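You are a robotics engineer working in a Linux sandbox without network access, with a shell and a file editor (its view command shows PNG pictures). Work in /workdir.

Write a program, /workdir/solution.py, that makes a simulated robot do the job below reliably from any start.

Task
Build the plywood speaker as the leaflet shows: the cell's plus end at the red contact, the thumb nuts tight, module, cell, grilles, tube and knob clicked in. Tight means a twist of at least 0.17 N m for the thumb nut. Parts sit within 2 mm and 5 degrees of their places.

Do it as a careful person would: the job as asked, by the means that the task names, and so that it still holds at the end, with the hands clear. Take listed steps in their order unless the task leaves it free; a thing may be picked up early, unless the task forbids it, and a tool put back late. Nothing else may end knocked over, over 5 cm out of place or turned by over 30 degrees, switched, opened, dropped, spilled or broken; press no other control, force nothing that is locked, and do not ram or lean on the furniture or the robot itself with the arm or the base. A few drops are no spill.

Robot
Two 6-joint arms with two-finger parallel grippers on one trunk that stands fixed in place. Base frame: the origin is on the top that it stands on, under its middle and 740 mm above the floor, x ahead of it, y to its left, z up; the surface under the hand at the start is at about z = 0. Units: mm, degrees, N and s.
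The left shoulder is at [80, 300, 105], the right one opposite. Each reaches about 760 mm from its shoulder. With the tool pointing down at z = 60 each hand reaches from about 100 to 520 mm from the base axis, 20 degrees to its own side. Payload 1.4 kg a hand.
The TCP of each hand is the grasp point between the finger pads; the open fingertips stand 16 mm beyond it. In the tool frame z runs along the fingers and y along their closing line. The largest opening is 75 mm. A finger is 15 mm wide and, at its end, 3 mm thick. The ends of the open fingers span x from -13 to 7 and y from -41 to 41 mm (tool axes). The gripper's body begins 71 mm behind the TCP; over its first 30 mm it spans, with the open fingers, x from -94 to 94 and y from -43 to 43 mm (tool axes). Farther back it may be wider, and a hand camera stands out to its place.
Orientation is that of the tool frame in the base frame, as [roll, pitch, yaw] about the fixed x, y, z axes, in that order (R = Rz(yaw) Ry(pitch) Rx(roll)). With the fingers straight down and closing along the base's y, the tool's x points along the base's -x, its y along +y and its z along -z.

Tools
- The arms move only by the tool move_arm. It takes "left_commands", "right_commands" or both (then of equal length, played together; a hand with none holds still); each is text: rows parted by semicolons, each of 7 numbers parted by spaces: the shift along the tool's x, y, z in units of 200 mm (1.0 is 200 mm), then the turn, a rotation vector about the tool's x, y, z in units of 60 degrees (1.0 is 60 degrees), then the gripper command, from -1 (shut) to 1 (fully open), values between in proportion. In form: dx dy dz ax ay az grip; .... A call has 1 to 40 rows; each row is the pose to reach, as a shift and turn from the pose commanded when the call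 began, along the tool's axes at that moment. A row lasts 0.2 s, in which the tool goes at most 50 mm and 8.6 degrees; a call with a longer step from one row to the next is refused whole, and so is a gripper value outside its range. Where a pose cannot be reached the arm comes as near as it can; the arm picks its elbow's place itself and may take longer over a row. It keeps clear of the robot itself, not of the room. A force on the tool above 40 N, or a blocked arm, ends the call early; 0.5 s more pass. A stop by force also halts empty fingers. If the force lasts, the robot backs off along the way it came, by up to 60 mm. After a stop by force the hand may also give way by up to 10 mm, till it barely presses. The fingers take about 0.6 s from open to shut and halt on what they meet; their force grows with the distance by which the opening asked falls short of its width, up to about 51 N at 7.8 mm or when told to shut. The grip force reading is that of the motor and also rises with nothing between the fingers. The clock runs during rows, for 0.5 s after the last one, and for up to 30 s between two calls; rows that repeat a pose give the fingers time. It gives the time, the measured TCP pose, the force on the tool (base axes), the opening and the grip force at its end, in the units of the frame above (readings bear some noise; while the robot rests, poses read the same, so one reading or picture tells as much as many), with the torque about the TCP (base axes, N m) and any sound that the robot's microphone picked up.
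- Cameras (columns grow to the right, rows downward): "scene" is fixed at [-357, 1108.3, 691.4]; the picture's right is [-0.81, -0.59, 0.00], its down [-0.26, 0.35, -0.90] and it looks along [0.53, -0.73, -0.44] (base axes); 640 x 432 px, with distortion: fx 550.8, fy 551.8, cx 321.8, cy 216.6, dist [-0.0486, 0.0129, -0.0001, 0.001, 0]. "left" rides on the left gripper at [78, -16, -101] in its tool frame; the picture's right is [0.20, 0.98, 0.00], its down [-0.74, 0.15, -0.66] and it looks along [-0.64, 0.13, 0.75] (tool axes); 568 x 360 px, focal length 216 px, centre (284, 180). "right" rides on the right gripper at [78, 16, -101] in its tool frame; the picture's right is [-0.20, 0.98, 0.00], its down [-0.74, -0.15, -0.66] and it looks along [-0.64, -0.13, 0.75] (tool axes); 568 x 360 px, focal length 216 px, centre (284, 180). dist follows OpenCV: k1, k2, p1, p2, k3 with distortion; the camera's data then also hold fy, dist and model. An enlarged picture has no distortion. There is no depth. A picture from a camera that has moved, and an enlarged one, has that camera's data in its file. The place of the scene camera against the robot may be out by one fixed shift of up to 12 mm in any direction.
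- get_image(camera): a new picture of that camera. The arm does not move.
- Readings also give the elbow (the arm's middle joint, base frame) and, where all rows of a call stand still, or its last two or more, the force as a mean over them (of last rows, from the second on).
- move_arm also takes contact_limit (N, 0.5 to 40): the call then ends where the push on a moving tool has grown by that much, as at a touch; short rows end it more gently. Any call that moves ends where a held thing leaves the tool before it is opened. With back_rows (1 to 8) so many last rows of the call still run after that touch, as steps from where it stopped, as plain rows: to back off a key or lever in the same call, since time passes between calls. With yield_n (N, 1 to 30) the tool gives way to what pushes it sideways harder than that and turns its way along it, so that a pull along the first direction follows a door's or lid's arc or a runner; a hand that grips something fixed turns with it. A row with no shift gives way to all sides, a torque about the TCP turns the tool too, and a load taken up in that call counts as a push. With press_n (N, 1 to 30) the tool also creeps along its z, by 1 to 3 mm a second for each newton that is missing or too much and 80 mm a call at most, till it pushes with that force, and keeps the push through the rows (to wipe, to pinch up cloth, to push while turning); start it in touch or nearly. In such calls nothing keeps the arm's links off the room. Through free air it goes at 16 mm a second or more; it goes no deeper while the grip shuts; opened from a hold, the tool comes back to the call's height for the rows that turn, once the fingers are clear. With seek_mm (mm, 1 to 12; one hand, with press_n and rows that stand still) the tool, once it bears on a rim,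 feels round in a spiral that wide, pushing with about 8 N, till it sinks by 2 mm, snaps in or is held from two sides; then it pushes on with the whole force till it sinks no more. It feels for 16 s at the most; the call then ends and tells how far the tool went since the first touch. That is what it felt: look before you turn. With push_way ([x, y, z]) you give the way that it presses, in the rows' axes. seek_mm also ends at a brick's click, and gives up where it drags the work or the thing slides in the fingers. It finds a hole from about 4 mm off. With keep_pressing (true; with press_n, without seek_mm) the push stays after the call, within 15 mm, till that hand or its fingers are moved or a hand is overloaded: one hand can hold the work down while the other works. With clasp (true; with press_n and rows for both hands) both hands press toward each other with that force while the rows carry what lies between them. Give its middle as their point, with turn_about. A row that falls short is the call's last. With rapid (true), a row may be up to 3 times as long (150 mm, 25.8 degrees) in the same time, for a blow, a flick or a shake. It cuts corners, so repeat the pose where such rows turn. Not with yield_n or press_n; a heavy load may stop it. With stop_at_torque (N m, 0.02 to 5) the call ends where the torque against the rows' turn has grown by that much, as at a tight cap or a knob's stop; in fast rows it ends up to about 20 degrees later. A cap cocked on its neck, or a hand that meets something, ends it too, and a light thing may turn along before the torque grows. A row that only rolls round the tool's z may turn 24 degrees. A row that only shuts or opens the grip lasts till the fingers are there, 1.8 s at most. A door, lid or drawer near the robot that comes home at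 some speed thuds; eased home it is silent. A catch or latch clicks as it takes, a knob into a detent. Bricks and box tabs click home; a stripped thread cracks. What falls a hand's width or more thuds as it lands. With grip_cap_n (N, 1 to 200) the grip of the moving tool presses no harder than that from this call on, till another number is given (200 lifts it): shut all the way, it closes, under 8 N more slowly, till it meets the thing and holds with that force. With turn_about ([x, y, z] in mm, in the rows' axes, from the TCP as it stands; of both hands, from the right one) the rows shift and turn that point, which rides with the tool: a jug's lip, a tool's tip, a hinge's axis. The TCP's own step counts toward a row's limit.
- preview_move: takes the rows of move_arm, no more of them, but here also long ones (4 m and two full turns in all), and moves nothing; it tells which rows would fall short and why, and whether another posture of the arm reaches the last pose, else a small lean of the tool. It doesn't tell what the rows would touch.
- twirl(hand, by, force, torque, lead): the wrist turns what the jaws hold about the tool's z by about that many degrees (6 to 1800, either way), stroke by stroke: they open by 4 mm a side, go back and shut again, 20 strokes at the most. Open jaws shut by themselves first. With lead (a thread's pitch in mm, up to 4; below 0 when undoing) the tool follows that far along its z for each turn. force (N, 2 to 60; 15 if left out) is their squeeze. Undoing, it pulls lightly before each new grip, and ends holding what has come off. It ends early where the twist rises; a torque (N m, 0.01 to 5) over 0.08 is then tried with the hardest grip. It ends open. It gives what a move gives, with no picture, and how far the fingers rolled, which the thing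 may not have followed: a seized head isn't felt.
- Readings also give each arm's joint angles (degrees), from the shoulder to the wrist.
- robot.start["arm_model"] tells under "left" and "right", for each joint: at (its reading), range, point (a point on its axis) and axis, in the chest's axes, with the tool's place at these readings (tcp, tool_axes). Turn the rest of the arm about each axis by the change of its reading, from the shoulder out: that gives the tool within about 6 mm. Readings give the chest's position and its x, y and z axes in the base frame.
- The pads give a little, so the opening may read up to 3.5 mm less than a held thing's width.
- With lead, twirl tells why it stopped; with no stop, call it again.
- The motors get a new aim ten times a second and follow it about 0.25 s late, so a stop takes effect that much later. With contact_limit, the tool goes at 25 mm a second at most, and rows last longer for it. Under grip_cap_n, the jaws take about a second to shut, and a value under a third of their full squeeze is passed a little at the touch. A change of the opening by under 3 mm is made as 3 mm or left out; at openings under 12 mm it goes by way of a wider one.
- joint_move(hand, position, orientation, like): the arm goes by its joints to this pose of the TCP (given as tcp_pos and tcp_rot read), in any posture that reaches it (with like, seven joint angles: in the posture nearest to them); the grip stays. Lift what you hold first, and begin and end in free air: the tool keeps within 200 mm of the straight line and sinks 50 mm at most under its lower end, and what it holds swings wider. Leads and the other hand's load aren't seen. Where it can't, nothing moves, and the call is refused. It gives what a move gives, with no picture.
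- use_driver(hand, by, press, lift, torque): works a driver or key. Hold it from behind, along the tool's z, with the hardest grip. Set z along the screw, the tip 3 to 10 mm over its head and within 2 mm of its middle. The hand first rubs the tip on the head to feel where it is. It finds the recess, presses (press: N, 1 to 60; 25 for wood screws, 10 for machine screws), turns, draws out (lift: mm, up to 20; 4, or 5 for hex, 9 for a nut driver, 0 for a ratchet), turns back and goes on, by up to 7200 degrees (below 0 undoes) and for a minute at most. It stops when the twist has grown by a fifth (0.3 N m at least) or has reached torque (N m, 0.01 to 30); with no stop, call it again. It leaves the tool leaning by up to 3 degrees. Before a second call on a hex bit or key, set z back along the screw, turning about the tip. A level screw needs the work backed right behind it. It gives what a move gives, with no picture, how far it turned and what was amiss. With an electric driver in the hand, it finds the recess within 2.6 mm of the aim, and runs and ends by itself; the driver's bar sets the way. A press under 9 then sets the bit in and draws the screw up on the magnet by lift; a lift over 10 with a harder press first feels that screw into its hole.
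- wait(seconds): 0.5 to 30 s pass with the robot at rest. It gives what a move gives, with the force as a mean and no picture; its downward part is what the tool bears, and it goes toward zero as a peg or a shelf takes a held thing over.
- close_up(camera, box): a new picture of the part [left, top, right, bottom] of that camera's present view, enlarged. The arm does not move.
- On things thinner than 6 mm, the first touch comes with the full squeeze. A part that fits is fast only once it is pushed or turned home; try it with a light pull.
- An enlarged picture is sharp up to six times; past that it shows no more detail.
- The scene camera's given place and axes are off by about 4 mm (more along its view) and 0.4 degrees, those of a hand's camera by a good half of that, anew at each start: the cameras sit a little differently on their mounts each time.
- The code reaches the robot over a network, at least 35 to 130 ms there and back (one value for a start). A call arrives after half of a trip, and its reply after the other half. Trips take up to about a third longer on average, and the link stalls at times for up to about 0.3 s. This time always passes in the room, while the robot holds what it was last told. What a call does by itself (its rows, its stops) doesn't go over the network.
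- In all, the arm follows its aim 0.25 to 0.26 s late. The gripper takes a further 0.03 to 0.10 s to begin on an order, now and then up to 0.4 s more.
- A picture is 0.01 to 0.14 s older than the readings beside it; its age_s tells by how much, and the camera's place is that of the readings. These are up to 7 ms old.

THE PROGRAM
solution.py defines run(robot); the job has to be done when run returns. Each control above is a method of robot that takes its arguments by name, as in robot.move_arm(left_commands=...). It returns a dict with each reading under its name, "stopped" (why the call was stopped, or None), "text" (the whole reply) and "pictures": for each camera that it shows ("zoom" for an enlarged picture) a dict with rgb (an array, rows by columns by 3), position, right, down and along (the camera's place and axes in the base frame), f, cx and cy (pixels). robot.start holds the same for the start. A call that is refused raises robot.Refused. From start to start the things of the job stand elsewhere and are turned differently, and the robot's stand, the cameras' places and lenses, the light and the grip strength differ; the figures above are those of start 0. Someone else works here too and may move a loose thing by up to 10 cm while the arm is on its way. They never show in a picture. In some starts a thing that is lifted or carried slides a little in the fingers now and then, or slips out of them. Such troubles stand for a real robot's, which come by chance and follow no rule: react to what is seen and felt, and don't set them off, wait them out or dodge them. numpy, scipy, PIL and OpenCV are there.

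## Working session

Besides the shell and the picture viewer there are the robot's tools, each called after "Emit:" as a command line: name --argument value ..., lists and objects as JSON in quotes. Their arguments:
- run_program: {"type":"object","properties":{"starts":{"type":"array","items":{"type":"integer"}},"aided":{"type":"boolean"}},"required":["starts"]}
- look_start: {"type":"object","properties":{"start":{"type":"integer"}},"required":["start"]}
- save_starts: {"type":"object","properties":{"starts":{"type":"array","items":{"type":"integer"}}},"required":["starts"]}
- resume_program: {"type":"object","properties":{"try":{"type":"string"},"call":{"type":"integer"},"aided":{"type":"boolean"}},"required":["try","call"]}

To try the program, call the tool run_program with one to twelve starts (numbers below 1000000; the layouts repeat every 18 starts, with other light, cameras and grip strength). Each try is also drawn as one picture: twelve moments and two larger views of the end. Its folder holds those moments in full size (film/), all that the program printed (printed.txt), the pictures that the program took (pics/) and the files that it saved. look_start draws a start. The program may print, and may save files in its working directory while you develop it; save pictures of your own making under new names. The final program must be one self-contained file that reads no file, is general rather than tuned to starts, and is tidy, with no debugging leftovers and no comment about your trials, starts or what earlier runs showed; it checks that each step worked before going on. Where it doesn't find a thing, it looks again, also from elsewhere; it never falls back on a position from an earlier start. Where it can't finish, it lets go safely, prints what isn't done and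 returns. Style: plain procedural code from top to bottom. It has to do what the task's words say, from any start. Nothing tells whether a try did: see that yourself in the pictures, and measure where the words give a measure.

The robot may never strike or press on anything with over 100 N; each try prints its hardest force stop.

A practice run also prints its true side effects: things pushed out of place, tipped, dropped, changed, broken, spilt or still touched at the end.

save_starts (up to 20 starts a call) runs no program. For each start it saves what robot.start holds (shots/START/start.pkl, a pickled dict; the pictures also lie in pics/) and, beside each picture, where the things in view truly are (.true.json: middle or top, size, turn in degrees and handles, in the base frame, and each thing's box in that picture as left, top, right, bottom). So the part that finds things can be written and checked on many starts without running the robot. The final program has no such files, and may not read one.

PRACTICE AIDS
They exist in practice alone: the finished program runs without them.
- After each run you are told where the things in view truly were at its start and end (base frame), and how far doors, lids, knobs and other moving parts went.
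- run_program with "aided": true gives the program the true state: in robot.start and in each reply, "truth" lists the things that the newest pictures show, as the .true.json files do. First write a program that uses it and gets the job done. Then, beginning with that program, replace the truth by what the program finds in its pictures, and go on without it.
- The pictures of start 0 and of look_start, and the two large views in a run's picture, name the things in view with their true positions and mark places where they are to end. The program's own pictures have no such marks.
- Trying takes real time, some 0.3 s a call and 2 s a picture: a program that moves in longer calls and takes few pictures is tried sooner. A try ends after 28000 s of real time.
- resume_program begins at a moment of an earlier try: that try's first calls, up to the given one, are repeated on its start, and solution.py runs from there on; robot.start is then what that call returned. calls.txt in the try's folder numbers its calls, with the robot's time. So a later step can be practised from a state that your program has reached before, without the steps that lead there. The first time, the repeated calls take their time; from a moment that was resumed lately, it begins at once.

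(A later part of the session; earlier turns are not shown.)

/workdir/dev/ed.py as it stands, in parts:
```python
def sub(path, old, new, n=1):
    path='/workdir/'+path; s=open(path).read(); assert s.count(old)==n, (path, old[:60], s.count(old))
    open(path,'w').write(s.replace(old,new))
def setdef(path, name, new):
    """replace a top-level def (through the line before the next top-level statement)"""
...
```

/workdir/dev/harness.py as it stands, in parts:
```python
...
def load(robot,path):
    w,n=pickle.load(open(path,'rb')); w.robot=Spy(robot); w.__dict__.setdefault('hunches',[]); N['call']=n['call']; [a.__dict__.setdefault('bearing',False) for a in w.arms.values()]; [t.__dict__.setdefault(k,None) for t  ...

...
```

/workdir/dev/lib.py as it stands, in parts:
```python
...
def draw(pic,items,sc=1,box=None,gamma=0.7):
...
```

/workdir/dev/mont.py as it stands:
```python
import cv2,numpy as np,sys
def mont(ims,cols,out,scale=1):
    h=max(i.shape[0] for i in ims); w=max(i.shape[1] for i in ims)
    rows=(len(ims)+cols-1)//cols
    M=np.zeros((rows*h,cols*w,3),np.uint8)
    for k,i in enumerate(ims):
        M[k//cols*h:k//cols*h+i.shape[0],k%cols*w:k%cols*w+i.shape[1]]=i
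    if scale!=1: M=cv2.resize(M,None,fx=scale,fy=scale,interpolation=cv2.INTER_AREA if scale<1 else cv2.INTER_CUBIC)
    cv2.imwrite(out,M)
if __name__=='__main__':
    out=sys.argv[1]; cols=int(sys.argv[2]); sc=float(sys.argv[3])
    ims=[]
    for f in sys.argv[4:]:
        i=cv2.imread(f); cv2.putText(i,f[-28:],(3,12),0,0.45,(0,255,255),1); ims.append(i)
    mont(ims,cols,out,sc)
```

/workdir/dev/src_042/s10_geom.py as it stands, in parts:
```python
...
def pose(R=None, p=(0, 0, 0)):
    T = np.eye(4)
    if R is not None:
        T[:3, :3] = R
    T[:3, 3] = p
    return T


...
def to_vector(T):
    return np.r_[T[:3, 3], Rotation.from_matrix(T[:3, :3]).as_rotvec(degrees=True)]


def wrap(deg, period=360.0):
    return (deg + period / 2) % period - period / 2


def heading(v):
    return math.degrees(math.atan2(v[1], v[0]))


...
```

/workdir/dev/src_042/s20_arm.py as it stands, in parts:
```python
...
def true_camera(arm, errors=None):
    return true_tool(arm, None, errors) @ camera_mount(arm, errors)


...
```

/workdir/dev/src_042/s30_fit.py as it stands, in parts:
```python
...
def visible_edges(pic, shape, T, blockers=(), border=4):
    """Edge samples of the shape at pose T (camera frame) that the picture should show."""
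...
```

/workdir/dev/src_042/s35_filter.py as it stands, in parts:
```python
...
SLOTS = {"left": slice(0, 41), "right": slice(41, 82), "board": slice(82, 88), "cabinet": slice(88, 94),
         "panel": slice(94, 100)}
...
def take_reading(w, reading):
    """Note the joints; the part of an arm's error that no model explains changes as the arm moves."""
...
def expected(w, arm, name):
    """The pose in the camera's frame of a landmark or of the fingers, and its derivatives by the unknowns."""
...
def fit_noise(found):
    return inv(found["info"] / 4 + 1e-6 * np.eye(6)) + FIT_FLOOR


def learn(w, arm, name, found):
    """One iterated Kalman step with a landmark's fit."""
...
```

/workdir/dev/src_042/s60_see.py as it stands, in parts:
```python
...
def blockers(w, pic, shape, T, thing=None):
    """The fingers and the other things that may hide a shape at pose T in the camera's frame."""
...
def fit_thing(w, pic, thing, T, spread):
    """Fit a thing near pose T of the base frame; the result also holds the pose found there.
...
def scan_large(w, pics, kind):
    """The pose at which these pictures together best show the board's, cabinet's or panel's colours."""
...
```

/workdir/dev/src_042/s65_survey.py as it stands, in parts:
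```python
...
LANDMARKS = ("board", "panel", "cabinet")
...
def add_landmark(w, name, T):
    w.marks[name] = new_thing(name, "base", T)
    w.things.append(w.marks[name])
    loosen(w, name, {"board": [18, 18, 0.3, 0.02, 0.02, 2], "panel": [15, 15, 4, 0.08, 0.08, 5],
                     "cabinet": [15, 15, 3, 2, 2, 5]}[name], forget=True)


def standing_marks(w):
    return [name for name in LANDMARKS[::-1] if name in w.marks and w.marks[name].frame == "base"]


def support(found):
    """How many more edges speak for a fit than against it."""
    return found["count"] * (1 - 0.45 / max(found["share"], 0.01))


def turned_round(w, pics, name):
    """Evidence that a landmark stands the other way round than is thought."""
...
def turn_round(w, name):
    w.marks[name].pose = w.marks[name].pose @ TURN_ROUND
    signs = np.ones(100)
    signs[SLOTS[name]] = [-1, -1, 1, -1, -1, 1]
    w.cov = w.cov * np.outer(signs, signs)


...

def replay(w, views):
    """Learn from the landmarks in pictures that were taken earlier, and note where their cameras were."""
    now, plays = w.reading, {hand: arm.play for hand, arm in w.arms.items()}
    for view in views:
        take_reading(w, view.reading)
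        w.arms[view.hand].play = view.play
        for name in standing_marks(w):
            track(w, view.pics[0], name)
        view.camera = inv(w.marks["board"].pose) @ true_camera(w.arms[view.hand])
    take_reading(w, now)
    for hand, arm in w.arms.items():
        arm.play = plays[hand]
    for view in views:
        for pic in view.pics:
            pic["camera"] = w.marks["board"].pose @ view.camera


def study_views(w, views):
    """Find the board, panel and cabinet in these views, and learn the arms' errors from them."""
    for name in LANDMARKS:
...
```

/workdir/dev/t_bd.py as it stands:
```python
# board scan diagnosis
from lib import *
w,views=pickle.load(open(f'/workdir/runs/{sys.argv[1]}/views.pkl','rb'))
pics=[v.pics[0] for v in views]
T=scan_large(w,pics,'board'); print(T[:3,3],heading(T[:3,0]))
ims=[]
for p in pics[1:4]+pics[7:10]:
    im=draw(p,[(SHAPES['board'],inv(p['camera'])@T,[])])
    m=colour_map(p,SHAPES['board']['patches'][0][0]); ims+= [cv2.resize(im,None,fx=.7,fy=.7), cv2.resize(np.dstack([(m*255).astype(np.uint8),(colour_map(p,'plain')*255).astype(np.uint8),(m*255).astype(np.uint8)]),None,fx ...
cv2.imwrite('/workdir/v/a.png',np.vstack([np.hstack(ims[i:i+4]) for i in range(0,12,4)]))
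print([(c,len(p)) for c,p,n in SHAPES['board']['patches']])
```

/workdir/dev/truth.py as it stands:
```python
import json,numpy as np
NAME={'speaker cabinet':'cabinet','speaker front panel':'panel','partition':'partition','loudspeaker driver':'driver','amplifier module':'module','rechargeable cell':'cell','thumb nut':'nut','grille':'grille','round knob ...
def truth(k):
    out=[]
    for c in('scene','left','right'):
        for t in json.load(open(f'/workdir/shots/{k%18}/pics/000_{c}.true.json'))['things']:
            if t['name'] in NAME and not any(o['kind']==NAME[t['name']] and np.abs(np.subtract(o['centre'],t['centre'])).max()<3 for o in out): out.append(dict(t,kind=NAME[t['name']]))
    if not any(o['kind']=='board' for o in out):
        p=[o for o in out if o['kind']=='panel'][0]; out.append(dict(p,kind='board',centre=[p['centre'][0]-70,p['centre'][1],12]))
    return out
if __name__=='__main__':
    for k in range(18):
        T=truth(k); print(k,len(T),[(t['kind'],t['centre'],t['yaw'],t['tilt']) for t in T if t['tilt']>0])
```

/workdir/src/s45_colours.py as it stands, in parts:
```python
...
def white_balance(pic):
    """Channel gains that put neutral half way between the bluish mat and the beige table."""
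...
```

View /workdir/v/a.png

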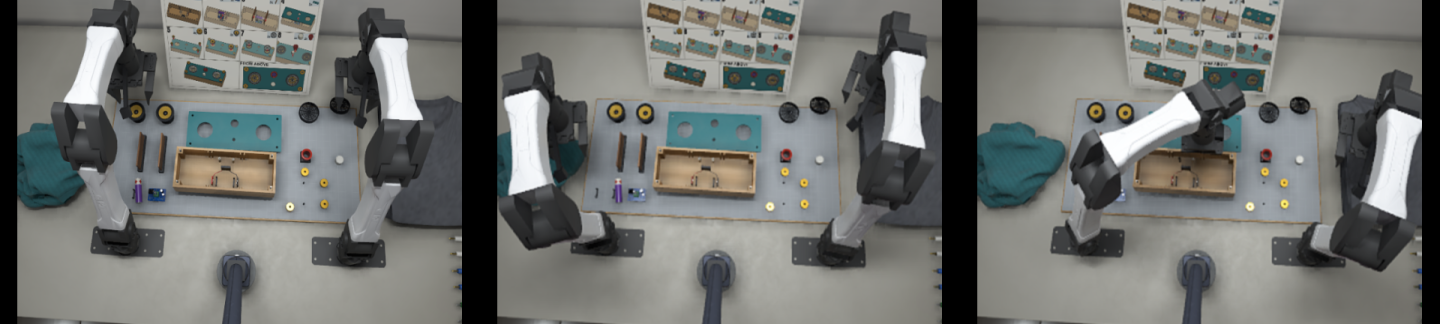

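```bash
cd /workdir/dev; export OMP_NUM_THREADS=1; sed -i 's/^from lib import \*/from lib import *\nimport sys/' t_bd.py; python3 t_bd.py 048_start104; sed -n 86,150p ../src/s45_colours.py
```

```text
[330. -20.  11.] 0.0
[('mat', 68), ('not mat', 74)]


def rests_of(kind):
    return KINDS[kind][2] + FALLEN.get(kind, [])


def mat_rests(kind):
    """The ways in which a thing can be set down on the mat, without its holder."""
    return FALLEN[kind] if kind in ("module", "panel") else [rest for rest in rests_of(kind) if rest[0] != LEANING]


def tipped(kind, yaw, tilt):
    """The turn of a thing that rests at this tilt; the module tips over its long edge."""
    return rz(yaw) @ ry(tilt) @ rz(90 * (kind == "module"))


def white_balance(pic):
    """Channel gains that put neutral half way between the bluish mat and the beige table."""
    logs = np.log(cv2.GaussianBlur(pic["rgb"].astype(np.float32), (0, 0), 2)[:200].reshape(-1, 3) + 4)
    tints = logs - logs.mean(1, keepdims=True)
    plain = (np.abs(tints).max(1) < 0.2) & (logs.mean(1) > np.percentile(logs.mean(1), 45))
    tints = tints[plain][np.argsort(tints[plain, 2] - tints[plain, 0])]
    share = len(tints) // 5
    return np.exp(-(np.median(tints[:share], axis=0) + np.median(tints[-share:], axis=0)) / 2)


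def colour_map(pic, colour):
    """How well each pixel matches the colour, from 0 to 1."""
    if colour.startswith("not "):
        return 1 - colour_map(pic, colour[4:])
    if "colours" not in pic:
        raw = cv2.GaussianBlur(pic["rgb"].astype(np.float32), (0, 0), 1.2)
        rgb = raw * pic["balance"].astype(np.float32) + 3
        hue, strength, value = cv2.split(cv2.cvtColor(rgb, cv2.COLOR_RGB2HSV))
        light = rgb.mean(2)
        level = np.percentile(light, 80)
        plain = (strength < 0.3) & (light > 0.5 * level)
        coolness = np.log(rgb[..., 2] / rgb[..., 0])

        def around(values, angle):
            size = (int(angle * pic["f"]),) * 2
            return cv2.blur(values * plain, size) / (cv2.blur(plain.astype(np.float32), size) + 1e-3)

        def ramp(x, start, end):
            return np.clip((x - start) / (end - start), 0, 1)

        def hues(low, high, least):
            return ramp(np.abs(wrap(hue - (low + high) / 2)), (high - low) / 2 + 8, (high - low) / 2) * ramp(strength, least - 0.1, least)

        bright = ramp(light / (around(light, 0.214) + 1.0), 1.08, 1.2)
        warm = ramp(around(coolness, 0.4) - coolness, 0.045, 0.08) * ramp(light / level, 0.35, 0.5)
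        glare = np.maximum(bright, ramp(raw.max(2), 235, 250))
        maps = {
            "teal": hues(162, 195, 0.35), "wood": hues(20, 42, 0.33), "red": hues(-12, 10, 0.5),
            "purple": hues(255, 295, 0.3), "green": hues(100, 165, 0.25),
            "gold": np.maximum(hues(35, 62, 0.58), glare * np.maximum(hues(44, 66, 0.22), 0.7 * ramp(raw.max(2), 235, 250))),
            "blue": np.maximum(0.5 * (hues(205, 245, 0.35) + hues(205, 245, 0.16)), 0.8 * glare),
            "dark": ramp(value / level, 0.6, 0.45) * ramp(strength, 0.5, 0.4),
            "steel": np.maximum(bright, warm) * ramp(strength, 0.3, 0.2), "plain": plain,
            "mat": ramp(coolness, -0.03, 0.03) * ramp(strength, 0.35, 0.25),
        }
        pic["colours"] = {name: (match * np.float32(255)).astype(np.uint8) for name, match in maps.items()}
    return pic["colours"][colour] / np.float32(255)
```

View /workdir/v/a.png

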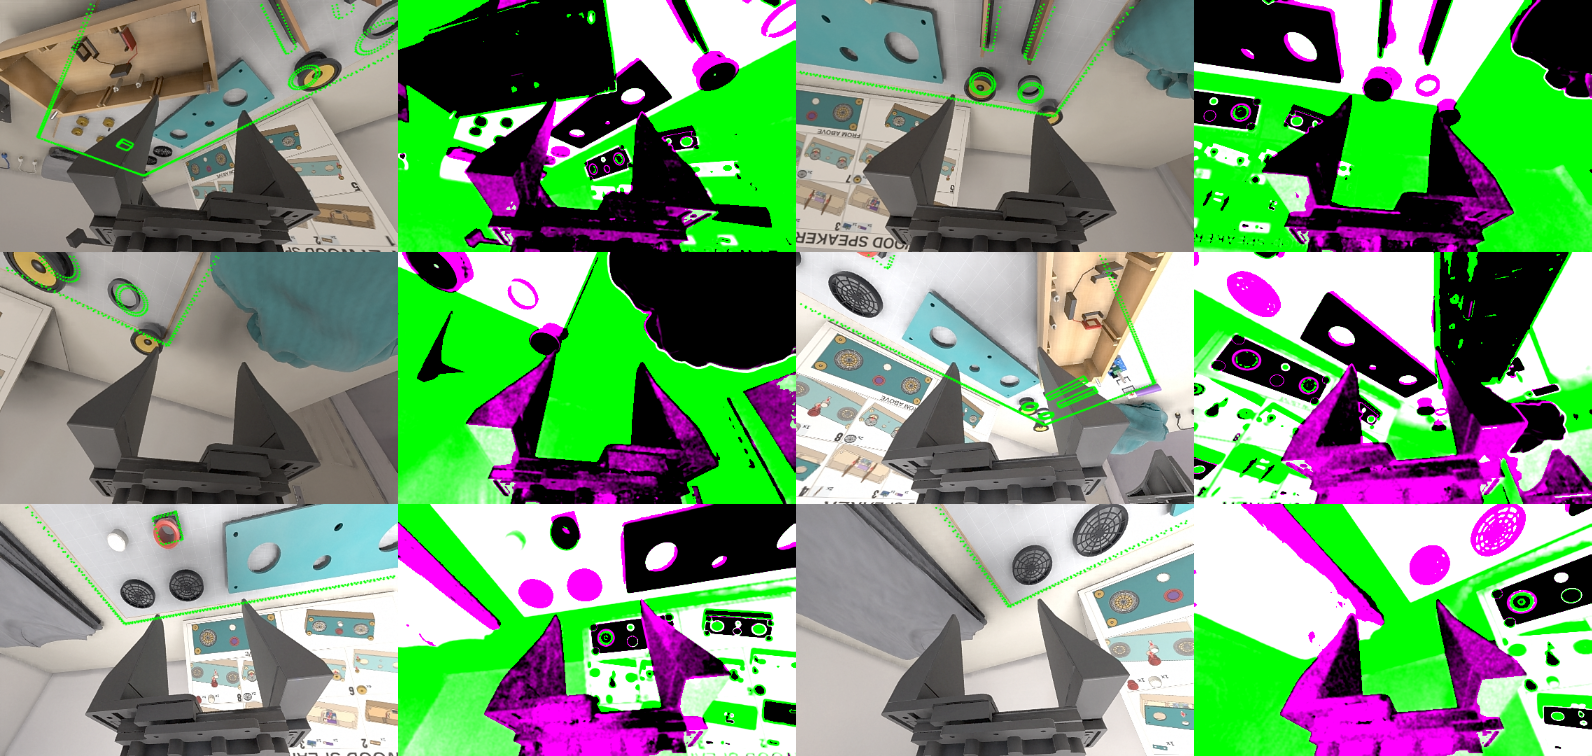

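```bash
cd /workdir/dev; export OMP_NUM_THREADS=1; cat > t_bd2.py <<'E'
# trace of landmark tracking in the survey
import lib,sys
from lib import *
_ft=lib.fit_thing; last={}
def ft(w,pic,thing,T,sp):
    r=_ft(w,pic,thing,T,sp); last['r']=r; return r
lib.fit_thing=ft
_tr=lib.track
def tr(w,pic,name):
    last.clear(); g=_tr(w,pic,name)
    if name=='board' and 'r' in last: r=last['r']; print(pic['hand'][0],g,'e%.2f c%.2f n%d s%.1f'%(r['share'],r['colour'],r['count'],r['strain']),w.marks['board'].pose[:2,3].round(1),end=' | ')
    return g
lib.track=tr
w,views=pickle.load(open(f'/workdir/runs/{sys.argv[1]}/views.pkl','rb'))
lib.study_views(w,views)
E
python3 t_bd2.py 048_start104; echo; sed -n '/^def fit(/,$p' ../src/s30_fit.py; ls ../runs/*/views.pkl | wc -l
```

```text
l True e0.74 c0.92 n425 s1.4 [344.3 -22.9] | l True e0.71 c0.95 n270 s3.0 [347.6 -26.3] | l True e0.72 c0.94 n342 s1.0 [347.6 -27.3] | l True e0.78 c0.88 n196 s2.5 [346.5 -27.5] | l True e0.76 c0.94 n372 s1.7 [346.2 -27.6] | l True e0.78 c0.89 n256 s1.2 [347.4 -27.3] | r True e0.73 c0.83 n316 s3.6 [347.1 -28.2] | r True e0.74 c0.77 n203 s2.0 [345.9 -29.4] | r True e0.75 c0.94 n209 s1.1 [347.6 -28.9] | r True e0.93 c0.88 n136 s1.4 [347.4 -29.1] | r True e0.45 c0.65 n113 s1.7 [347.4 -29.7] | r False e0.84 c0.83 n189 s9.0 [347.1 -29.9] | r False e0.86 c0.88 n181 s6.3 [347.  -29.9] | r True e0.62 c0.75 n154 s3.5 [367.6 -29.4] | r True e0.70 c0.60 n106 s1.4 [367.9 -30. ] | r True e0.63 c0.55 n174 s2.7 [371.1 -30.6] | r True e0.55 c0.34 n134 s3.4 [374.9 -29.2] | r True e0.50 c0.60 n193 s2.7 [375.8 -29. ] | l True e0.58 c0.63 n186 s2.1 [376.9 -29.4] | l False e0.60 c0.66 n287 s4.3 [377.  -29.4] | l True e0.37 c0.69 n113 s2.6 [376.9 -29.9] | l True e0.53 c0.63 n278 s2.2 [377.  -30.6] | l False e0.47 c0.40 n192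 s5.8 [377.6 -30.7] | l True e0.56 c0.68 n260 s2.3 [377.8 -30.9] | l True e0.56 c0.67 n259 s1.9 [377.8 -31. ] | l False e0.47 c0.40 n194 s5.8 [377.9 -31. ] | l True e0.53 c0.63 n280 s1.4 [378.  -31.1] | l True e0.37 c0.69 n114 s2.1 [378.1 -31.5] | l False e0.60 c0.67 n288 s3.9 [378.1 -31.3] | l True e0.58 c0.62 n186 s1.4 [378.1 -31.3] | r True e0.49 c0.60 n191 s2.9 [378.2 -31.3] | r True e0.55 c0.34 n135 s2.0 [378.2 -31.2] | r True e0.64 c0.55 n178 s2.3 [378.2 -31.4] | r True e0.68 c0.60 n104 s0.6 [378.2 -31.4] | r True e0.56 c0.67 n145 s2.6 [378.2 -31.5] | r False e0.56 c0.60 n125 s4.7 [378.1 -31.5] | 
def fit(pic, shape, guess, spread, blockers=(), firmness=1):
    """Find the shape near the guess (camera frame); spread holds sigmas or a covariance in its own frame."""
    spread = np.diag(np.square(spread)).astype(float) if np.ndim(spread) == 1 else spread
    weight = inv(spread)
    results = [refine(pic, shape, T, guess, firmness * weight, blockers)
               for T in [guess] + search(pic, shape, guess, spread, blockers)]

    def merit(result):
        off = to_vector(inv(guess) @ result["T"])
        return result["share"] * result["count"] ** 0.3 * (1 - 0.004 * off @ weight @ off)

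    return max(results, key=merit)
58
```

```bash
cd /workdir/dev; export OMP_NUM_THREADS=1; cat > t_bd3.py <<'E'
# landmark survey over many saved runs: errors against the truth (relative to the panel), and the tracks
import lib,sys
from lib import *
from truth import truth
exec(os.environ.get('MOD',''))
_ft=lib.fit_thing; last={}; LOGS=[]
def ft(w,pic,thing,T,sp):
    r=_ft(w,pic,thing,T,sp); last['r']=r; last['pic']=pic; return r
lib.fit_thing=ft
_tr=lib.track
def tr(w,pic,name):
    last.clear(); g=_tr(w,pic,name)
    if 'r' in last: r=last['r']; LOGS.append((name,pic['hand'],g,r['share'],r['colour'],r['count'],r['strain'],r['T'],pic))
    return g
lib.track=tr
for d in sys.argv[1:]:
    k=int(d.split('start')[1].split('/')[0].split('_')[0]); w,views=pickle.load(open(d,'rb')); LOGS.clear(); t0=time.time()
    try: lib.study_views(w,views)
    except Exception as e: print(d,'ERR',repr(e)); continue
    TR=truth(k%18); B=[t for t in TR if t['kind']=='board'][0]; org=np.r_[B['centre'][:2],11]; s=''
    for n in('cabinet','panel'):
        t=[t for t in TR if t['kind']==n][0]; T=inv(w.marks['board'].pose)@w.marks[n].pose
        s+=' %s %.1f/%.0f'%(n[:3],norm((T[:3,3]+org-t['centre'])[:2]),wrap(heading(T[:3,0])-t['yaw']))
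    L=[l for l in LOGS if l[0]=='board']; fin=L[-12:]
    print(d.split('/')[-2],s,'bad',[sum(not l[2] for l in LOGS if l[0]==n) for n in LANDMARKS],'c',' '.join(('%.0f' if l[2] else '(%.0f)')%(100*l[4]) for l in fin),'e%.2f'%np.mean([l[3] for l in fin]),'%.0fs'%(time.time()-t0),flush=True)
    if os.environ.get('SHOW'):
        ims=[cv2.resize(draw(l[8],[(SHAPES[l[0]],l[7],[])]),None,fx=.9,fy=.9) for l in [L[int(i)] for i in os.environ['SHOW'].split()]]
        cv2.imwrite('/workdir/v/a.png',np.vstack([np.hstack(ims[i:i+3]) for i in range(0,len(ims),3)]))
E
sed -i 's/^import lib,sys$/import lib,sys,os/' t_bd3.py; SHOW="8 9 10 11 13 16" python3 t_bd3.py ../runs/048_start104/views.pkl; ls ../runs/*/views.pkl | cut -d/ -f3 | tr '\n' ' '
```

```text
048_start104  cab 32.2/0 pan 31.9/0 bad [7, 0, 0] c 67 (40) 63 69 (67) 62 60 34 55 60 67 (60) e0.55 17s
017_start1 017_start12 017_start15 017_start2 017_start6 017_start8 036_start1 036_start3 036_start4 036_start7 040_start19 040_start21 040_start24 040_start25 040_start26 040_start30 040_start32 040_start33 041_start36 041_start37 041_start38 041_start39 041_start43 041_start45 041_start46 041_start47 041_start48 042_start54 042_start55 042_start58 042_start59 042_start67 042_start69 042_start70 042_start71 043_start72 043_start73 043_start74 043_start75 043_start77 046_start78 046_start79 046_start80 046_start81 046_start82 046_start83 046_start84 047_start78 047_start79 047_start80 047_start82 047_start84 047_start85 048_start104 048_start106 048_start80 048_start97 048_start98 
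```

View /workdir/v/a.png

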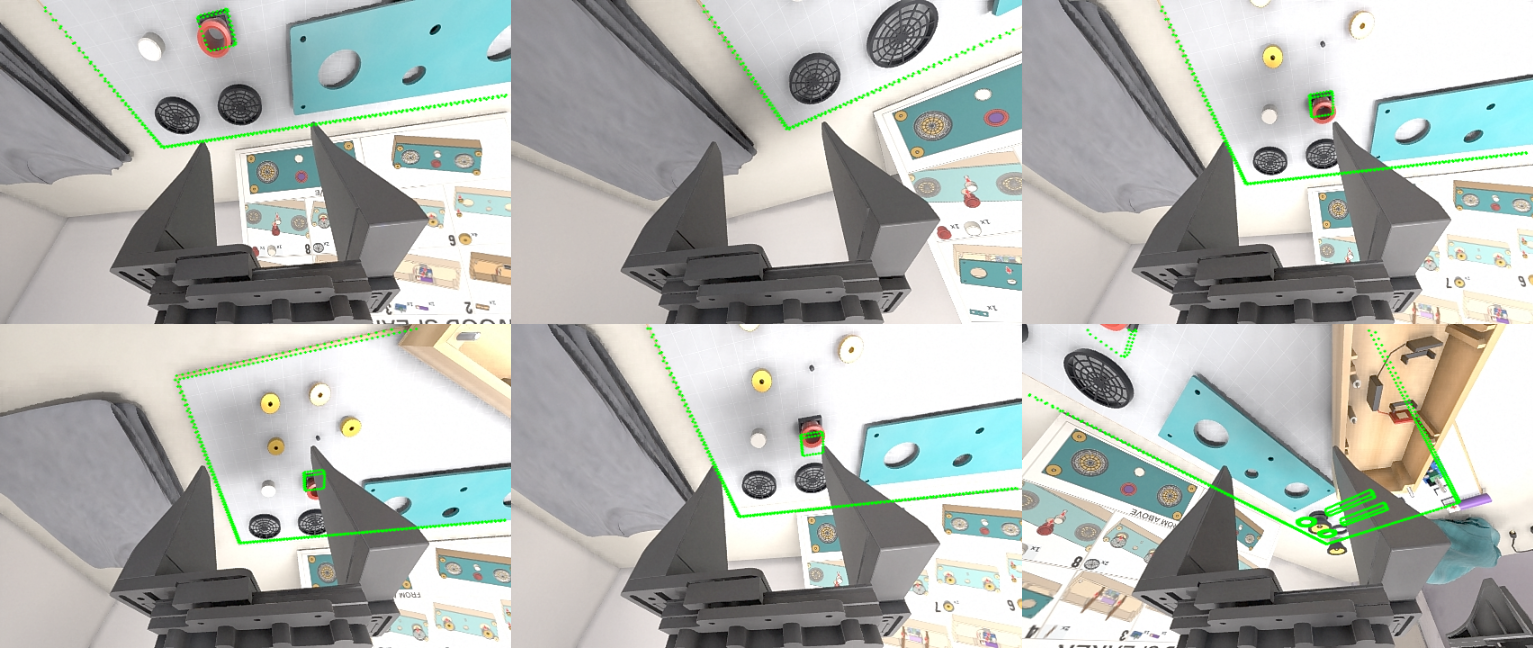

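```bash
cd /workdir/dev; export OMP_NUM_THREADS=1; cat ../src/s35_filter.py; cat > /tmp/v2.py <<'E'
def study_views(w, views):
    for name in LANDMARKS:
        add_landmark(w, name, scan_large(w, [view.pics[0] for view in views], name))
    first_doubt = w.cov.copy()
    replay(w, views)
    for name in ("panel", "cabinet"):
        if turned_round(w, [pic for view in views for pic in view.pics[1:]], name) > 0:
            turn_round(w, name)
    scale=np.ones(100)
    for n in LANDMARKS: scale[SLOTS[n]]=0.25
    w.cov = 0.9 * w.cov + 0.1 * first_doubt*np.outer(scale,scale)
    replay(w, views[::-1])
    replay(w, views)
lib.study_views=study_views
E
L=$(ls ../runs/04[0-8]*/views.pkl | grep -v "047_\|046_start80"); (python3 t_bd3.py $L > /tmp/v0.txt 2>&1 &) ; MOD="$(cat /tmp/v2.py)" timeout 570 python3 t_bd3.py $L > /tmp/v2.txt 2>&1; wc -l /tmp/v0.txt /tmp/v2.txt
```

```text
# ---------------------------------------------------------------- learning the arms' errors from landmarks

SLOTS = {"left": slice(0, 41), "right": slice(41, 82), "board": slice(82, 88), "cabinet": slice(88, 94),
         "panel": slice(94, 100)}
FIT_FLOOR = np.diag(np.square([0.15, 0.15, 0.15, 0.06, 0.06, 0.06]))


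def new_world(robot):
    """All that the program knows: the arms, the things found and one covariance for arms and landmarks."""
    w = SimpleNamespace(robot=robot, reading=robot.start, arms={}, things=[], marks={}, cov=np.eye(100),
                        surveyed=False, clicks=0, mirages=[], hunches=[], task=None)
    for hand in SIDE:
        T = read_pose(robot.start, hand)
        q = inverse(hand, T)
        w.arms[hand] = SimpleNamespace(hand=hand, q=q, aim=q, sure=False, play=np.zeros(6), grip=1.0, gap=75.0,
                                       held=None, bearing=False, balance=None, errors=ERROR_MEAN.copy(), drag=DRAG.copy(),
                                       mount=inv(T) @ picture_pose(robot.start["pictures"][hand]))
        w.cov[SLOTS[hand], SLOTS[hand]] = np.diag(ERROR_SIGMA ** 2)
    return w


def call(w, control, **arguments):
    """Use one of the robot's controls, and count the clicks that are heard, less the parts that pop out."""
    try:
        reply = getattr(w.robot, control)(**arguments)
    except w.robot.Refused as refusal:
        for arm in w.arms.values():
            arm.aim, arm.sure = arm.q, False
        raise Trouble(f"{control} was refused: {refusal}") from refusal
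    heard = reply["text"].partition("heard:")[2].partition("\n")[0]
    w.clicks += heard.count("snap") + heard.count("click") - heard.count("pop")
    return reply


def take_reading(w, reading):
    """Note the joints; the part of an arm's error that no model explains changes as the arm moves."""
    w.reading = reading
    for hand, arm in w.arms.items():
        q = inverse(hand, read_pose(reading, hand))
        kept = math.exp(-np.maximum(np.abs(q - arm.q) - 0.1, 0).sum() / 25)
        arm.play = np.clip(arm.play + (q - arm.q) / BACKLASH, -1, 1)
        arm.q, arm.gap = q, reading[hand + "_finger_gap"]
        stray = np.arange(100)[SLOTS[hand]][STRAY]
        arm.errors[STRAY] *= kept
        w.cov[stray] *= kept
        w.cov[:, stray] *= kept
        w.cov[stray, stray] += (1 - kept ** 2) * ERROR_SIGMA[STRAY] ** 2
    return reading


def loosen(w, name, sigmas, forget=False):
    """A landmark may have moved by so much; with forget, nothing else is known of it."""
    if forget:
        w.cov[SLOTS[name]] = 0
        w.cov[:, SLOTS[name]] = 0
    w.cov[SLOTS[name], SLOTS[name]] += np.diag(np.square(sigmas))


def expected(w, arm, name):
    """The pose in the camera's frame of a landmark or of the fingers, and its derivatives by the unknowns."""
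    def seen(errors):
        if name == "fingers":
            return inv(camera_mount(arm, errors))
        return inv(true_camera(arm, errors)) @ w.marks[name].pose

    guess, H = seen(arm.errors), np.zeros((6, 100))
    back = inv(guess)
    moved = np.array([back @ seen(arm.errors + 0.01 * e) for e in np.eye(41)])
    H[:3, SLOTS[arm.hand]] = moved[:, :3, 3].T * 100
    H[3:, SLOTS[arm.hand]] = Rotation.from_matrix(moved[:, :3, :3]).as_rotvec(degrees=True).T * 100
    if name != "fingers":
        H[:, SLOTS[name]] = np.eye(6)
    return guess, H


def fit_noise(found):
    return inv(found["info"] / 4 + 1e-6 * np.eye(6)) + FIT_FLOOR


def learn(w, arm, name, found):
    """One iterated Kalman step with a landmark's fit."""
    errors = {hand: other.errors for hand, other in w.arms.items()}
    poses = {key: thing.pose for key, thing in w.marks.items()}
    step = np.zeros(100)
    for _ in range(2):
        guess, H = expected(w, arm, name)
        gain = w.cov @ H.T @ inv(H @ w.cov @ H.T + fit_noise(found))
        step = gain @ (to_vector(inv(guess) @ found["T"]) + H @ step)
        for hand, other in w.arms.items():
            other.errors = errors[hand] + step[SLOTS[hand]]
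        for key, thing in w.marks.items():
            thing.pose = poses[key] @ from_vector(step[SLOTS[key]])
    rest = np.eye(100) - gain @ H
    w.cov = rest @ w.cov @ rest.T + gain @ fit_noise(found) @ gain.T
  34 /tmp/v0.txt
  34 /tmp/v2.txt
  68 total
```

```bash
sleep 100; cd /tmp; python3 - <<'E'
import re
A=open('/tmp/v0.txt').read().split('\n'); B=open('/tmp/v2.txt').read().split('\n')
for a,b in zip(A,B):
    if a and b: print(a.split(' c ')[0],a.split()[-2],'||',b.split(' c ')[0].split(' ',2)[2],b.split()[-2])
E
```

```text
040_start19  cab 0.6/0 pan 0.1/-0 bad [0, 0, 0] e0.75 || cab 0.6/0 pan 0.1/-0 bad [0, 0, 0] e0.75
040_start21  cab 1.1/0 pan 0.2/0 bad [2, 0, 0] e0.78 || cab 1.1/-0 pan 0.1/0 bad [2, 0, 0] e0.78
040_start24  cab 0.5/0 pan 0.4/-0 bad [0, 0, 0] e0.71 || cab 0.5/0 pan 0.4/-0 bad [0, 0, 0] e0.71
040_start25  cab 0.4/1 pan 0.1/0 bad [0, 0, 0] e0.75 || cab 0.3/1 pan 0.1/0 bad [0, 0, 0] e0.75
040_start26  cab 0.7/-0 pan 0.4/0 bad [0, 0, 0] e0.71 || cab 0.6/-0 pan 0.4/0 bad [0, 0, 0] e0.71
040_start30  cab 1.1/0 pan 0.1/-0 bad [0, 0, 0] e0.76 || cab 1.0/0 pan 0.0/-0 bad [0, 0, 0] e0.76
040_start32  cab 0.5/0 pan 0.1/0 bad [0, 0, 0] e0.75 || cab 0.5/0 pan 0.1/0 bad [0, 0, 0] e0.75
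040_start33  cab 0.8/0 pan 0.4/0 bad [0, 0, 0] e0.74 || cab 0.8/0 pan 0.4/0 bad [0, 0, 0] e0.74
041_start36  cab 0.7/-0 pan 0.3/-0 bad [0, 0, 0] e0.71 || cab 0.7/-0 pan 0.3/-0 bad [0, 0, 0] e0.71
041_start37  cab 0.4/-0 pan 0.2/-0 bad [0, 0, 0] e0.74 || cab 0.4/-0 pan 0.2/-0 bad [0, 0, 0] e0.74
041_start38  cab 0.6/0 pan 0.3/0 bad [0, 0, 0] e0.71 || cab 0.5/0 pan 0.3/0 bad [0, 0, 0] e0.71
041_start39  cab 1.2/0 pan 0.1/0 bad [0, 0, 0] e0.75 || cab 1.1/0 pan 0.0/0 bad [0, 0, 0] e0.75
041_start43  cab 0.4/0 pan 0.2/0 bad [0, 0, 0] e0.76 || cab 0.4/0 pan 0.2/0 bad [0, 0, 0] e0.76
041_start45  cab 0.5/-0 pan 0.1/0 bad [0, 0, 0] e0.73 || cab 0.5/-0 pan 0.1/0 bad [0, 0, 0] e0.73
041_start46  cab 0.8/-0 pan 0.4/0 bad [0, 0, 0] e0.70 || cab 0.8/-0 pan 0.4/0 bad [0, 0, 0] e0.70
041_start47  cab 0.6/-0 pan 0.1/0 bad [0, 0, 0] e0.73 || cab 0.6/-0 pan 0.1/0 bad [0, 0, 0] e0.73
041_start48  cab 1.1/0 pan 0.1/-0 bad [0, 1, 0] e0.73 || cab 1.1/0 pan 0.1/-0 bad [0, 1, 0] e0.73
042_start54  cab 0.7/-0 pan 0.3/-0 bad [0, 0, 0] e0.72 || cab 0.6/-0 pan 0.2/-0 bad [0, 0, 0] e0.72
042_start55  cab 0.6/-0 pan 0.2/-0 bad [0, 0, 0] e0.70 || cab 0.6/-0 pan 0.2/-0 bad [0, 0, 0] e0.70
042_start58  cab 0.4/0 pan 0.2/0 bad [0, 0, 0] e0.77 || cab 0.4/0 pan 0.3/0 bad [0, 0, 0] e0.77
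042_start59  cab 1.5/0 pan 0.1/-0 bad [0, 0, 0] e0.74 || cab 1.5/0 pan 0.1/-0 bad [0, 0, 0] e0.74
042_start67  cab 0.6/0 pan 0.3/0 bad [0, 0, 0] e0.74 || cab 0.6/0 pan 0.3/0 bad [0, 0, 0] e0.74
042_start69  cab 0.9/0 pan 0.5/0 bad [0, 0, 0] e0.72 || cab 1.0/0 pan 0.5/0 bad [0, 0, 0] e0.72
042_start70  cab 1.4/-0 pan 0.1/0 bad [0, 0, 0] e0.79 || cab 1.4/-0 pan 0.1/0 bad [0, 0, 0] e0.79
042_start71  cab 0.9/-0 pan 0.3/-0 bad [0, 0, 0] e0.67 || cab 0.9/-0 pan 0.3/-0 bad [0, 0, 0] e0.67
043_start72  cab 0.6/-0 pan 0.3/-0 bad [0, 0, 0] e0.70 || cab 0.7/-0 pan 0.3/-0 bad [0, 0, 0] e0.70
043_start73  cab 0.5/-0 pan 0.3/-0 bad [0, 0, 0] e0.68 || cab 0.5/-0 pan 0.4/-0 bad [0, 0, 0] e0.68
043_start74  cab 0.7/0 pan 0.3/0 bad [0, 0, 0] e0.77 || cab 0.7/0 pan 0.3/0 bad [0, 0, 0] e0.77
043_start75  cab 1.1/-0 pan 0.1/0 bad [0, 0, 0] e0.77 || cab 1.1/-0 pan 0.1/0 bad [0, 0, 0] e0.77
043_start77  cab 1.6/0 pan 0.1/0 bad [0, 0, 0] e0.75 || cab 1.5/0 pan 0.1/0 bad [0, 0, 0] e0.75
046_start78  cab 0.5/0 pan 0.2/-0 bad [0, 0, 0] e0.75 || cab 0.5/0 pan 0.2/-0 bad [0, 0, 0] e0.75
046_start79  cab 0.3/0 pan 0.2/0 bad [0, 0, 0] e0.74 || cab 0.3/0 pan 0.2/0 bad [0, 0, 0] e0.74
046_start81  cab 0.4/-0 pan 0.0/0 bad [9, 0, 0] e0.74 || cab 1.5/0 pan 1.8/-0 bad [24, 0, 0] e0.68
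046_start82  cab 0.8/-0 pan 0.4/0 bad [0, 0, 0] e0.75 || cab 0.8/-0 pan 0.4/0 bad [0, 0, 0] e0.75
```

```bash
cd /workdir/dev; export OMP_NUM_THREADS=1; tail -n +35 /tmp/v0.txt | cut -c1-130;  tail -n +35 /tmp/v2.txt | cut -c1-130; python3 t_bd2.py 046_start81 | cut -c1-1000; SHOW="0 1 2 4 6 7" python3 t_bd3.py ../runs/046_start81/views.pkl
```

```text
046_start83  cab 0.6/-0 pan 0.1/0 bad [0, 0, 0] c 100 94 89 94 91 94 89 97 100 100 99 99 e0.75 12s
046_start84  cab 1.1/0 pan 0.0/-0 bad [0, 0, 0] c 88 89 96 90 92 95 90 93 100 100 100 95 e0.76 12s
048_start104  cab 32.2/0 pan 31.9/0 bad [7, 0, 0] c 67 (40) 63 69 (67) 62 60 34 55 60 67 (60) e0.55 12s
048_start106  cab 1.5/-0 pan 0.1/0 bad [2, 0, 0] c 93 91 96 93 93 94 (91) 98 100 100 100 97 e0.70 11s
048_start80  cab 0.7/0 pan 0.3/0 bad [7, 0, 0] c 88 95 93 92 93 96 88 100 100 91 100 100 e0.71 11s
048_start97  cab 0.4/0 pan 0.2/0 bad [0, 0, 0] c 88 94 91 91 90 92 92 85 100 100 100 97 e0.70 12s
048_start98  cab 0.6/-0 pan 0.4/-0 bad [0, 0, 0] c 88 93 93 92 93 97 89 100 100 99 100 100 e0.72 13s
l True e0.75 c0.91 n515 s3.6 [337.6  75.3] | l False e0.55 c0.78 n181 s5.2 [336.9  73.8] | l False e0.65 c0.94 n348 s6.6 [337.4  72.1] | l False e0.66 c0.94 n260 s5.7 [337.   72.1] | l False e0.64 c0.95 n355 s9.3 [336.1  73.4] | l True e0.74 c0.90 n273 s2.6 [336.5  73.7] | r False e0.69 c0.89 n417 s8.6 [340.9  76.3] | r False e0.66 c0.75 n248 s10.9 [339.8  75.8] | r False e0.70 c1.00 n143 s7.3 [343.6  75.8] | r True e0.80 c1.00 n66 s2.6 [342.4  75.4] | r False e0.72 c0.99 n166 s8.5 [342.8  75.3] | r False e0.72 c0.88 n150 s6.1 [342.7  75.4] | r True e0.77 c0.97 n164 s4.3 [341.9  75.4] | r True e0.73 c0.99 n167 s2.3 [341.6  75.4] | r True e0.81 c1.00 n69 s1.5 [341.8  74.9] | r True e0.72 c1.00 n149 s2.5 [340.9  73.9] | r True e0.78 c0.96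 n323 s3.4 [344.2  73.5] | r True e0.70 c0.89 n426 s1.9 [343.8  73.2] | l True e0.80 c0.98 n281 s2.8 [345.4  73. ] | l True e0.65 c0.93 n361 s3.3 [345.3  72.8] | l True e0.67 c0.95 n264 s1.9 [345.1  73.2] | l True e0.66 c0.94 n355 s1.4 [344.5  73.9] | l 
046_start81  cab 0.4/-0 pan 0.0/0 bad [9, 0, 0] c 92 91 94 94 93 98 89 96 100 100 99 97 e0.74 12s
```

View /workdir/v/a.png

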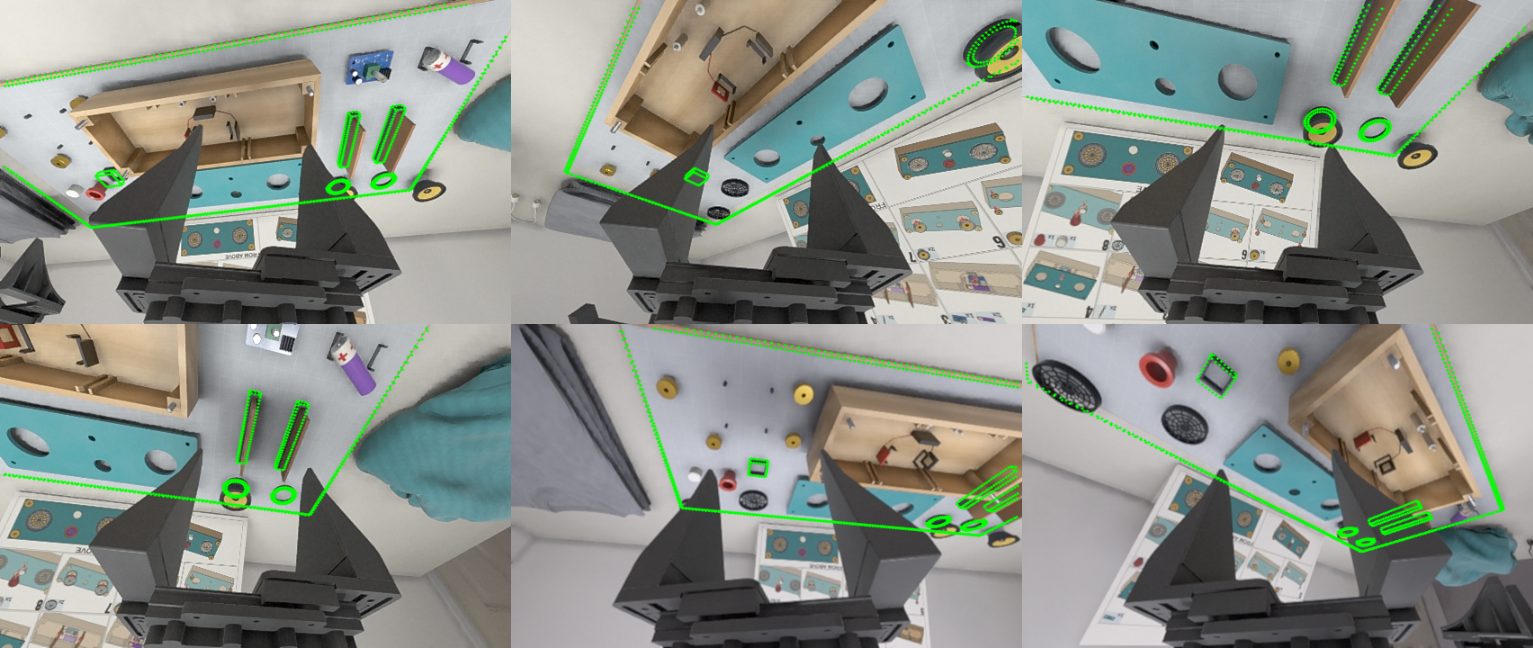

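```bash
cd /workdir; grep -n "track(" src/*.py dev/harness.py; cat src/s00_head.py; cat dev/ed.py
```

```text
src/s60_see.py:116:def track(w, pic, name):
src/s65_survey.py:118:            track(w, view.pics[0], name)
src/s75_handle.py:19:    return [name for name in standing_marks(w) if track(w, pic, name)]
src/s75_handle.py:67:        track(w, pic, "cabinet")
src/s80_fit_in.py:35:    if not (track(w, pic, "cabinet") or seen or thing.kind == "panel"):
"""Builds the plywood speaker, part by part, guided by the hand cameras."""
import itertools
import math
from types import SimpleNamespace

import cv2
import numpy as np
from scipy.spatial import ConvexHull
from scipy.spatial.transform import Rotation


class Trouble(Exception):
    """A step did not go as planned."""


class Gone(Trouble):
    """A thing is not where it was thought to be."""

    def __init__(self, thing):
        super().__init__(f"the {thing.kind} is not where it was")
        self.thing = thing
def sub(path, old, new, n=1):
    path='/workdir/'+path; s=open(path).read(); assert s.count(old)==n, (path, old[:60], s.count(old))
    open(path,'w').write(s.replace(old,new))
def setdef(path, name, new):
    """replace a top-level def (through the line before the next top-level statement)"""
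    import re
    path='/workdir/'+path; s=open(path).read()
    m=re.search(r'^def %s\(.*?(?=^\S|\Z)'%name, s[0:], re.S|re.M)
    start=s.index('def %s('%name) if s.startswith('def %s('%name) else s.index('\ndef %s('%name)+1
    m=re.search(r'\n\n\n(?=\S)', s[start:]); end=start+m.start()+1 if m else len(s)
    body=new.strip('\n')+'\n' if new.strip() else ''
    open(path,'w').write(s[:start]+body+s[end+(0 if body else 2):])
```

```bash
cd /workdir/dev; export OMP_NUM_THREADS=1; python3 - <<'E'
from ed import *
sub('src/s00_head.py','import itertools\n','import copy\nimport itertools\n')
setdef('src/s60_see.py','track','''
def track(w, pic, name):
    """Fit a landmark where it is expected and learn from that. Returns the fit, or None if it is not seen there."""
    arm, thing = w.arms[pic["hand"]], w.marks[name]
    guess, H = expected(w, arm, name)
    shape, pic["camera"] = SHAPES[thing.kind], true_camera(arm)
    if len(visible_edges(pic, shape, guess, blockers(w, pic, shape, guess, thing))[0]) < 40:
        return None
    doubt = H @ w.cov @ H.T
    found = fit_thing(w, pic, thing, thing.pose, 2 * doubt + np.diag(np.square([0.7, 0.7, 0.7, 0.3, 0.3, 0.3])))
    off = to_vector(inv(guess) @ found["T"])
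    surprise = off @ inv(doubt + fit_noise(found)) @ off
    if found["share"] <= (0.3 if name == "board" else 0.42) or found["count"] <= 25 or surprise >= 60:
        return None
    learn(w, arm, name, found)
    pic["camera"] = true_camera(arm)
    return found
''')
setdef('src/s65_survey.py','replay','''
def replay(w, views):
    """Learn from the landmarks in pictures that were taken earlier, and note where their cameras were.

    Returns how well the pictures bear out the landmarks."""
    now, plays, fits = w.reading, {hand: arm.play for hand, arm in w.arms.items()}, []
    for view in views:
        take_reading(w, view.reading)
        w.arms[view.hand].play = view.play
        fits += [track(w, view.pics[0], name) for name in standing_marks(w)]
        view.camera = inv(w.marks["board"].pose) @ true_camera(w.arms[view.hand])
    take_reading(w, now)
    for hand, arm in w.arms.items():
        arm.play = plays[hand]
    for view in views:
        for pic in view.pics:
            pic["camera"] = w.marks["board"].pose @ view.camera
    return sum(support(found) for found in fits if found)
''')
setdef('src/s65_survey.py','study_views','''
def study_views(w, views):
    """Find the board, panel and cabinet in these views, and learn the arms' errors from them.

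    The first view of a round may mislead the rest, so rounds in several orders are compared."""
    for name in LANDMARKS:
        add_landmark(w, name, scan_large(w, [view.pics[0] for view in views], name))
    first_doubt = w.cov.copy()
    replay(w, views)
    for name in ("panel", "cabinet"):
        if turned_round(w, [pic for view in views for pic in view.pics[1:]], name) > 0:
            turn_round(w, name)
    w.cov = 0.9 * w.cov + 0.1 * first_doubt
    rounds = []
    for order in (views, views[::-1], views[4:] + views[:4]):
        trial = copy.deepcopy(w, {id(w.robot): w.robot, id(w.reading): w.reading})
        rounds.append((replay(trial, order), trial))
    vars(w).update(vars(max(rounds, key=lambda entry: entry[0])[1]))
    replay(w, views)
''')
E
python3 - <<'E'
s=open('/workdir/dev/t_bd3.py').read()
s=s.replace("w,views=pickle.load(open(d,'rb')); LOGS.clear()","w,views=pickle.load(open(d,'rb')); glare(w,views); SC.clear(); LOGS.clear()")
s=s.replace("for d in sys.argv[1:]:","""SC=[]; _rp=lib.replay
def rp(w,v): r=_rp(w,v); SC.append(round(r)); return r
lib.replay=rp
def glare(w,views):
    g=float(os.environ.get('GAIN',0))
    if g:
        for h in w.arms:
            V=[v for v in views if v.hand==h]; k=g*255/np.percentile(V[0].pics[0]['rgb'][:200].mean(2),80)
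            for v in V:
                for p in v.pics: p['rgb']=np.clip(p['rgb']*k,0,255).astype(np.uint8); [p.pop(x,0) for x in ('tones','distances','colours')]
            b=white_balance(V[0].pics[0])
            for v in V:
                for p in v.pics: p['balance']=b
for d in sys.argv[1:]:""")
s=s.replace("'c',' '.join(('%.0f' if l[2] else '(%.0f)')%(100*l[4]) for l in fin)","SC,'lvl',[int(np.percentile(views[i].pics[0]['rgb'][:200].mean(2),80)) for i in (0,6)]")
open('/workdir/dev/t_bd3.py','w').write(s)
E
R=../runs; (GAIN=1.05 python3 t_bd3.py $R/042_start*/views.pkl $R/043_start7[234]/views.pkl > /tmp/v3.txt 2>&1 &); python3 t_bd3.py $R/048_start*/views.pkl $R/046_start81/views.pkl $R/040_start21/views.pkl $R/041_start4[5678]/views.pkl; sleep 20; cat /tmp/v3.txt
```

```text
048_start104  cab 0.5/0 pan 0.2/0 bad [7, 0, 0] [3349, 3684, 2871, 3679, 3676] lvl [142, 225] e0.74 16s
048_start106  cab 1.5/-0 pan 0.1/0 bad [4, 0, 0] [2913, 3037, 3040, 3034, 3032] lvl [128, 128] e0.70 16s
048_start80  cab 0.7/0 pan 0.3/0 bad [8, 0, 0] [2386, 3417, 3417, 2640, 3414] lvl [161, 159] e0.71 17s
048_start97  cab 0.4/0 pan 0.2/0 bad [0, 0, 0] [3270, 3468, 3463, 3467, 3464] lvl [178, 146] e0.70 17s
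048_start98  cab 0.6/-0 pan 0.4/-0 bad [0, 0, 0] [3342, 3515, 3526, 3517, 3513] lvl [175, 167] e0.72 16s
046_start81  cab 0.4/-0 pan 0.0/0 bad [27, 0, 0] [2429, 2915, 3866, 2780, 3856] lvl [192, 163] e0.74 17s
040_start21  cab 1.1/0 pan 0.2/0 bad [2, 0, 0] [3355, 3989, 3993, 3987, 3847] lvl [153, 185] e0.78 16s
041_start45  cab 0.5/-0 pan 0.1/0 bad [0, 0, 0] [3225, 3622, 3624, 3623, 3620] lvl [170, 169] e0.73 16s
041_start46  cab 0.8/-0 pan 0.4/0 bad [0, 0, 0] [2948, 3336, 3334, 3337, 3324] lvl [141, 139] e0.70 16s
041_start47  cab 0.6/-0 pan 0.1/-0 bad [0, 0, 0] [2889, 3400, 3392, 3394, 3390] lvl [209, 129] e0.73 15s
041_start48  cab 1.1/0 pan 0.1/-0 bad [0, 1, 0] [2689, 3329, 3319, 3320, 3308] lvl [147, 136] e0.73 15s
042_start54  cab 271.2/0 pan 272.4/0 bad [34, 2, 0] [1932, 2665, 2484, 2827, 2842] lvl [250, 254] e0.49 17s
042_start55  cab 0.4/-0 pan 0.3/-0 bad [5, 0, 0] [2779, 3228, 3236, 3229, 3220] lvl [255, 255] e0.67 17s
042_start58  cab 0.2/-0 pan 0.4/0 bad [27, 1, 0] [1956, 3106, 2763, 2509, 3105] lvl [254, 255] e0.71 18s
042_start59  cab 1.6/0 pan 0.1/0 bad [21, 0, 0] [2493, 2651, 2164, 2239, 2676] lvl [255, 250] e0.67 17s
042_start67  cab 0.5/0 pan 0.5/0 bad [5, 0, 0] [2455, 2858, 2582, 2857, 2847] lvl [251, 253] e0.62 17s
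042_start69  cab 0.6/0 pan 0.3/0 bad [8, 0, 0] [2661, 3156, 2589, 3156, 3149] lvl [254, 252] e0.67 16s
042_start70  cab 1.5/-0 pan 0.0/0 bad [14, 0, 0] [2678, 3161, 3224, 3241, 3218] lvl [254, 255] e0.71 16s
042_start71  cab 0.6/-0 pan 0.5/-0 bad [11, 0, 0] [1811, 2667, 2639, 2293, 2660] lvl [252, 253] e0.64 16s
043_start72  cab 0.6/-0 pan 0.2/-0 bad [15, 0, 0] [2500, 2999, 2658, 2640, 2993] lvl [255, 254] e0.57 17s
043_start73  cab 132.2/118 pan 0.3/-0 bad [29, 2, 23] [1044, 1185, 1402, 1558, 1549] lvl [251, 253] e0.60 18s
043_start74  cab 1.1/0 pan 0.6/-0 bad [22, 0, 0] [2381, 2827, 3279, 3409, 3583] lvl [253, 254] e0.74 16s
```

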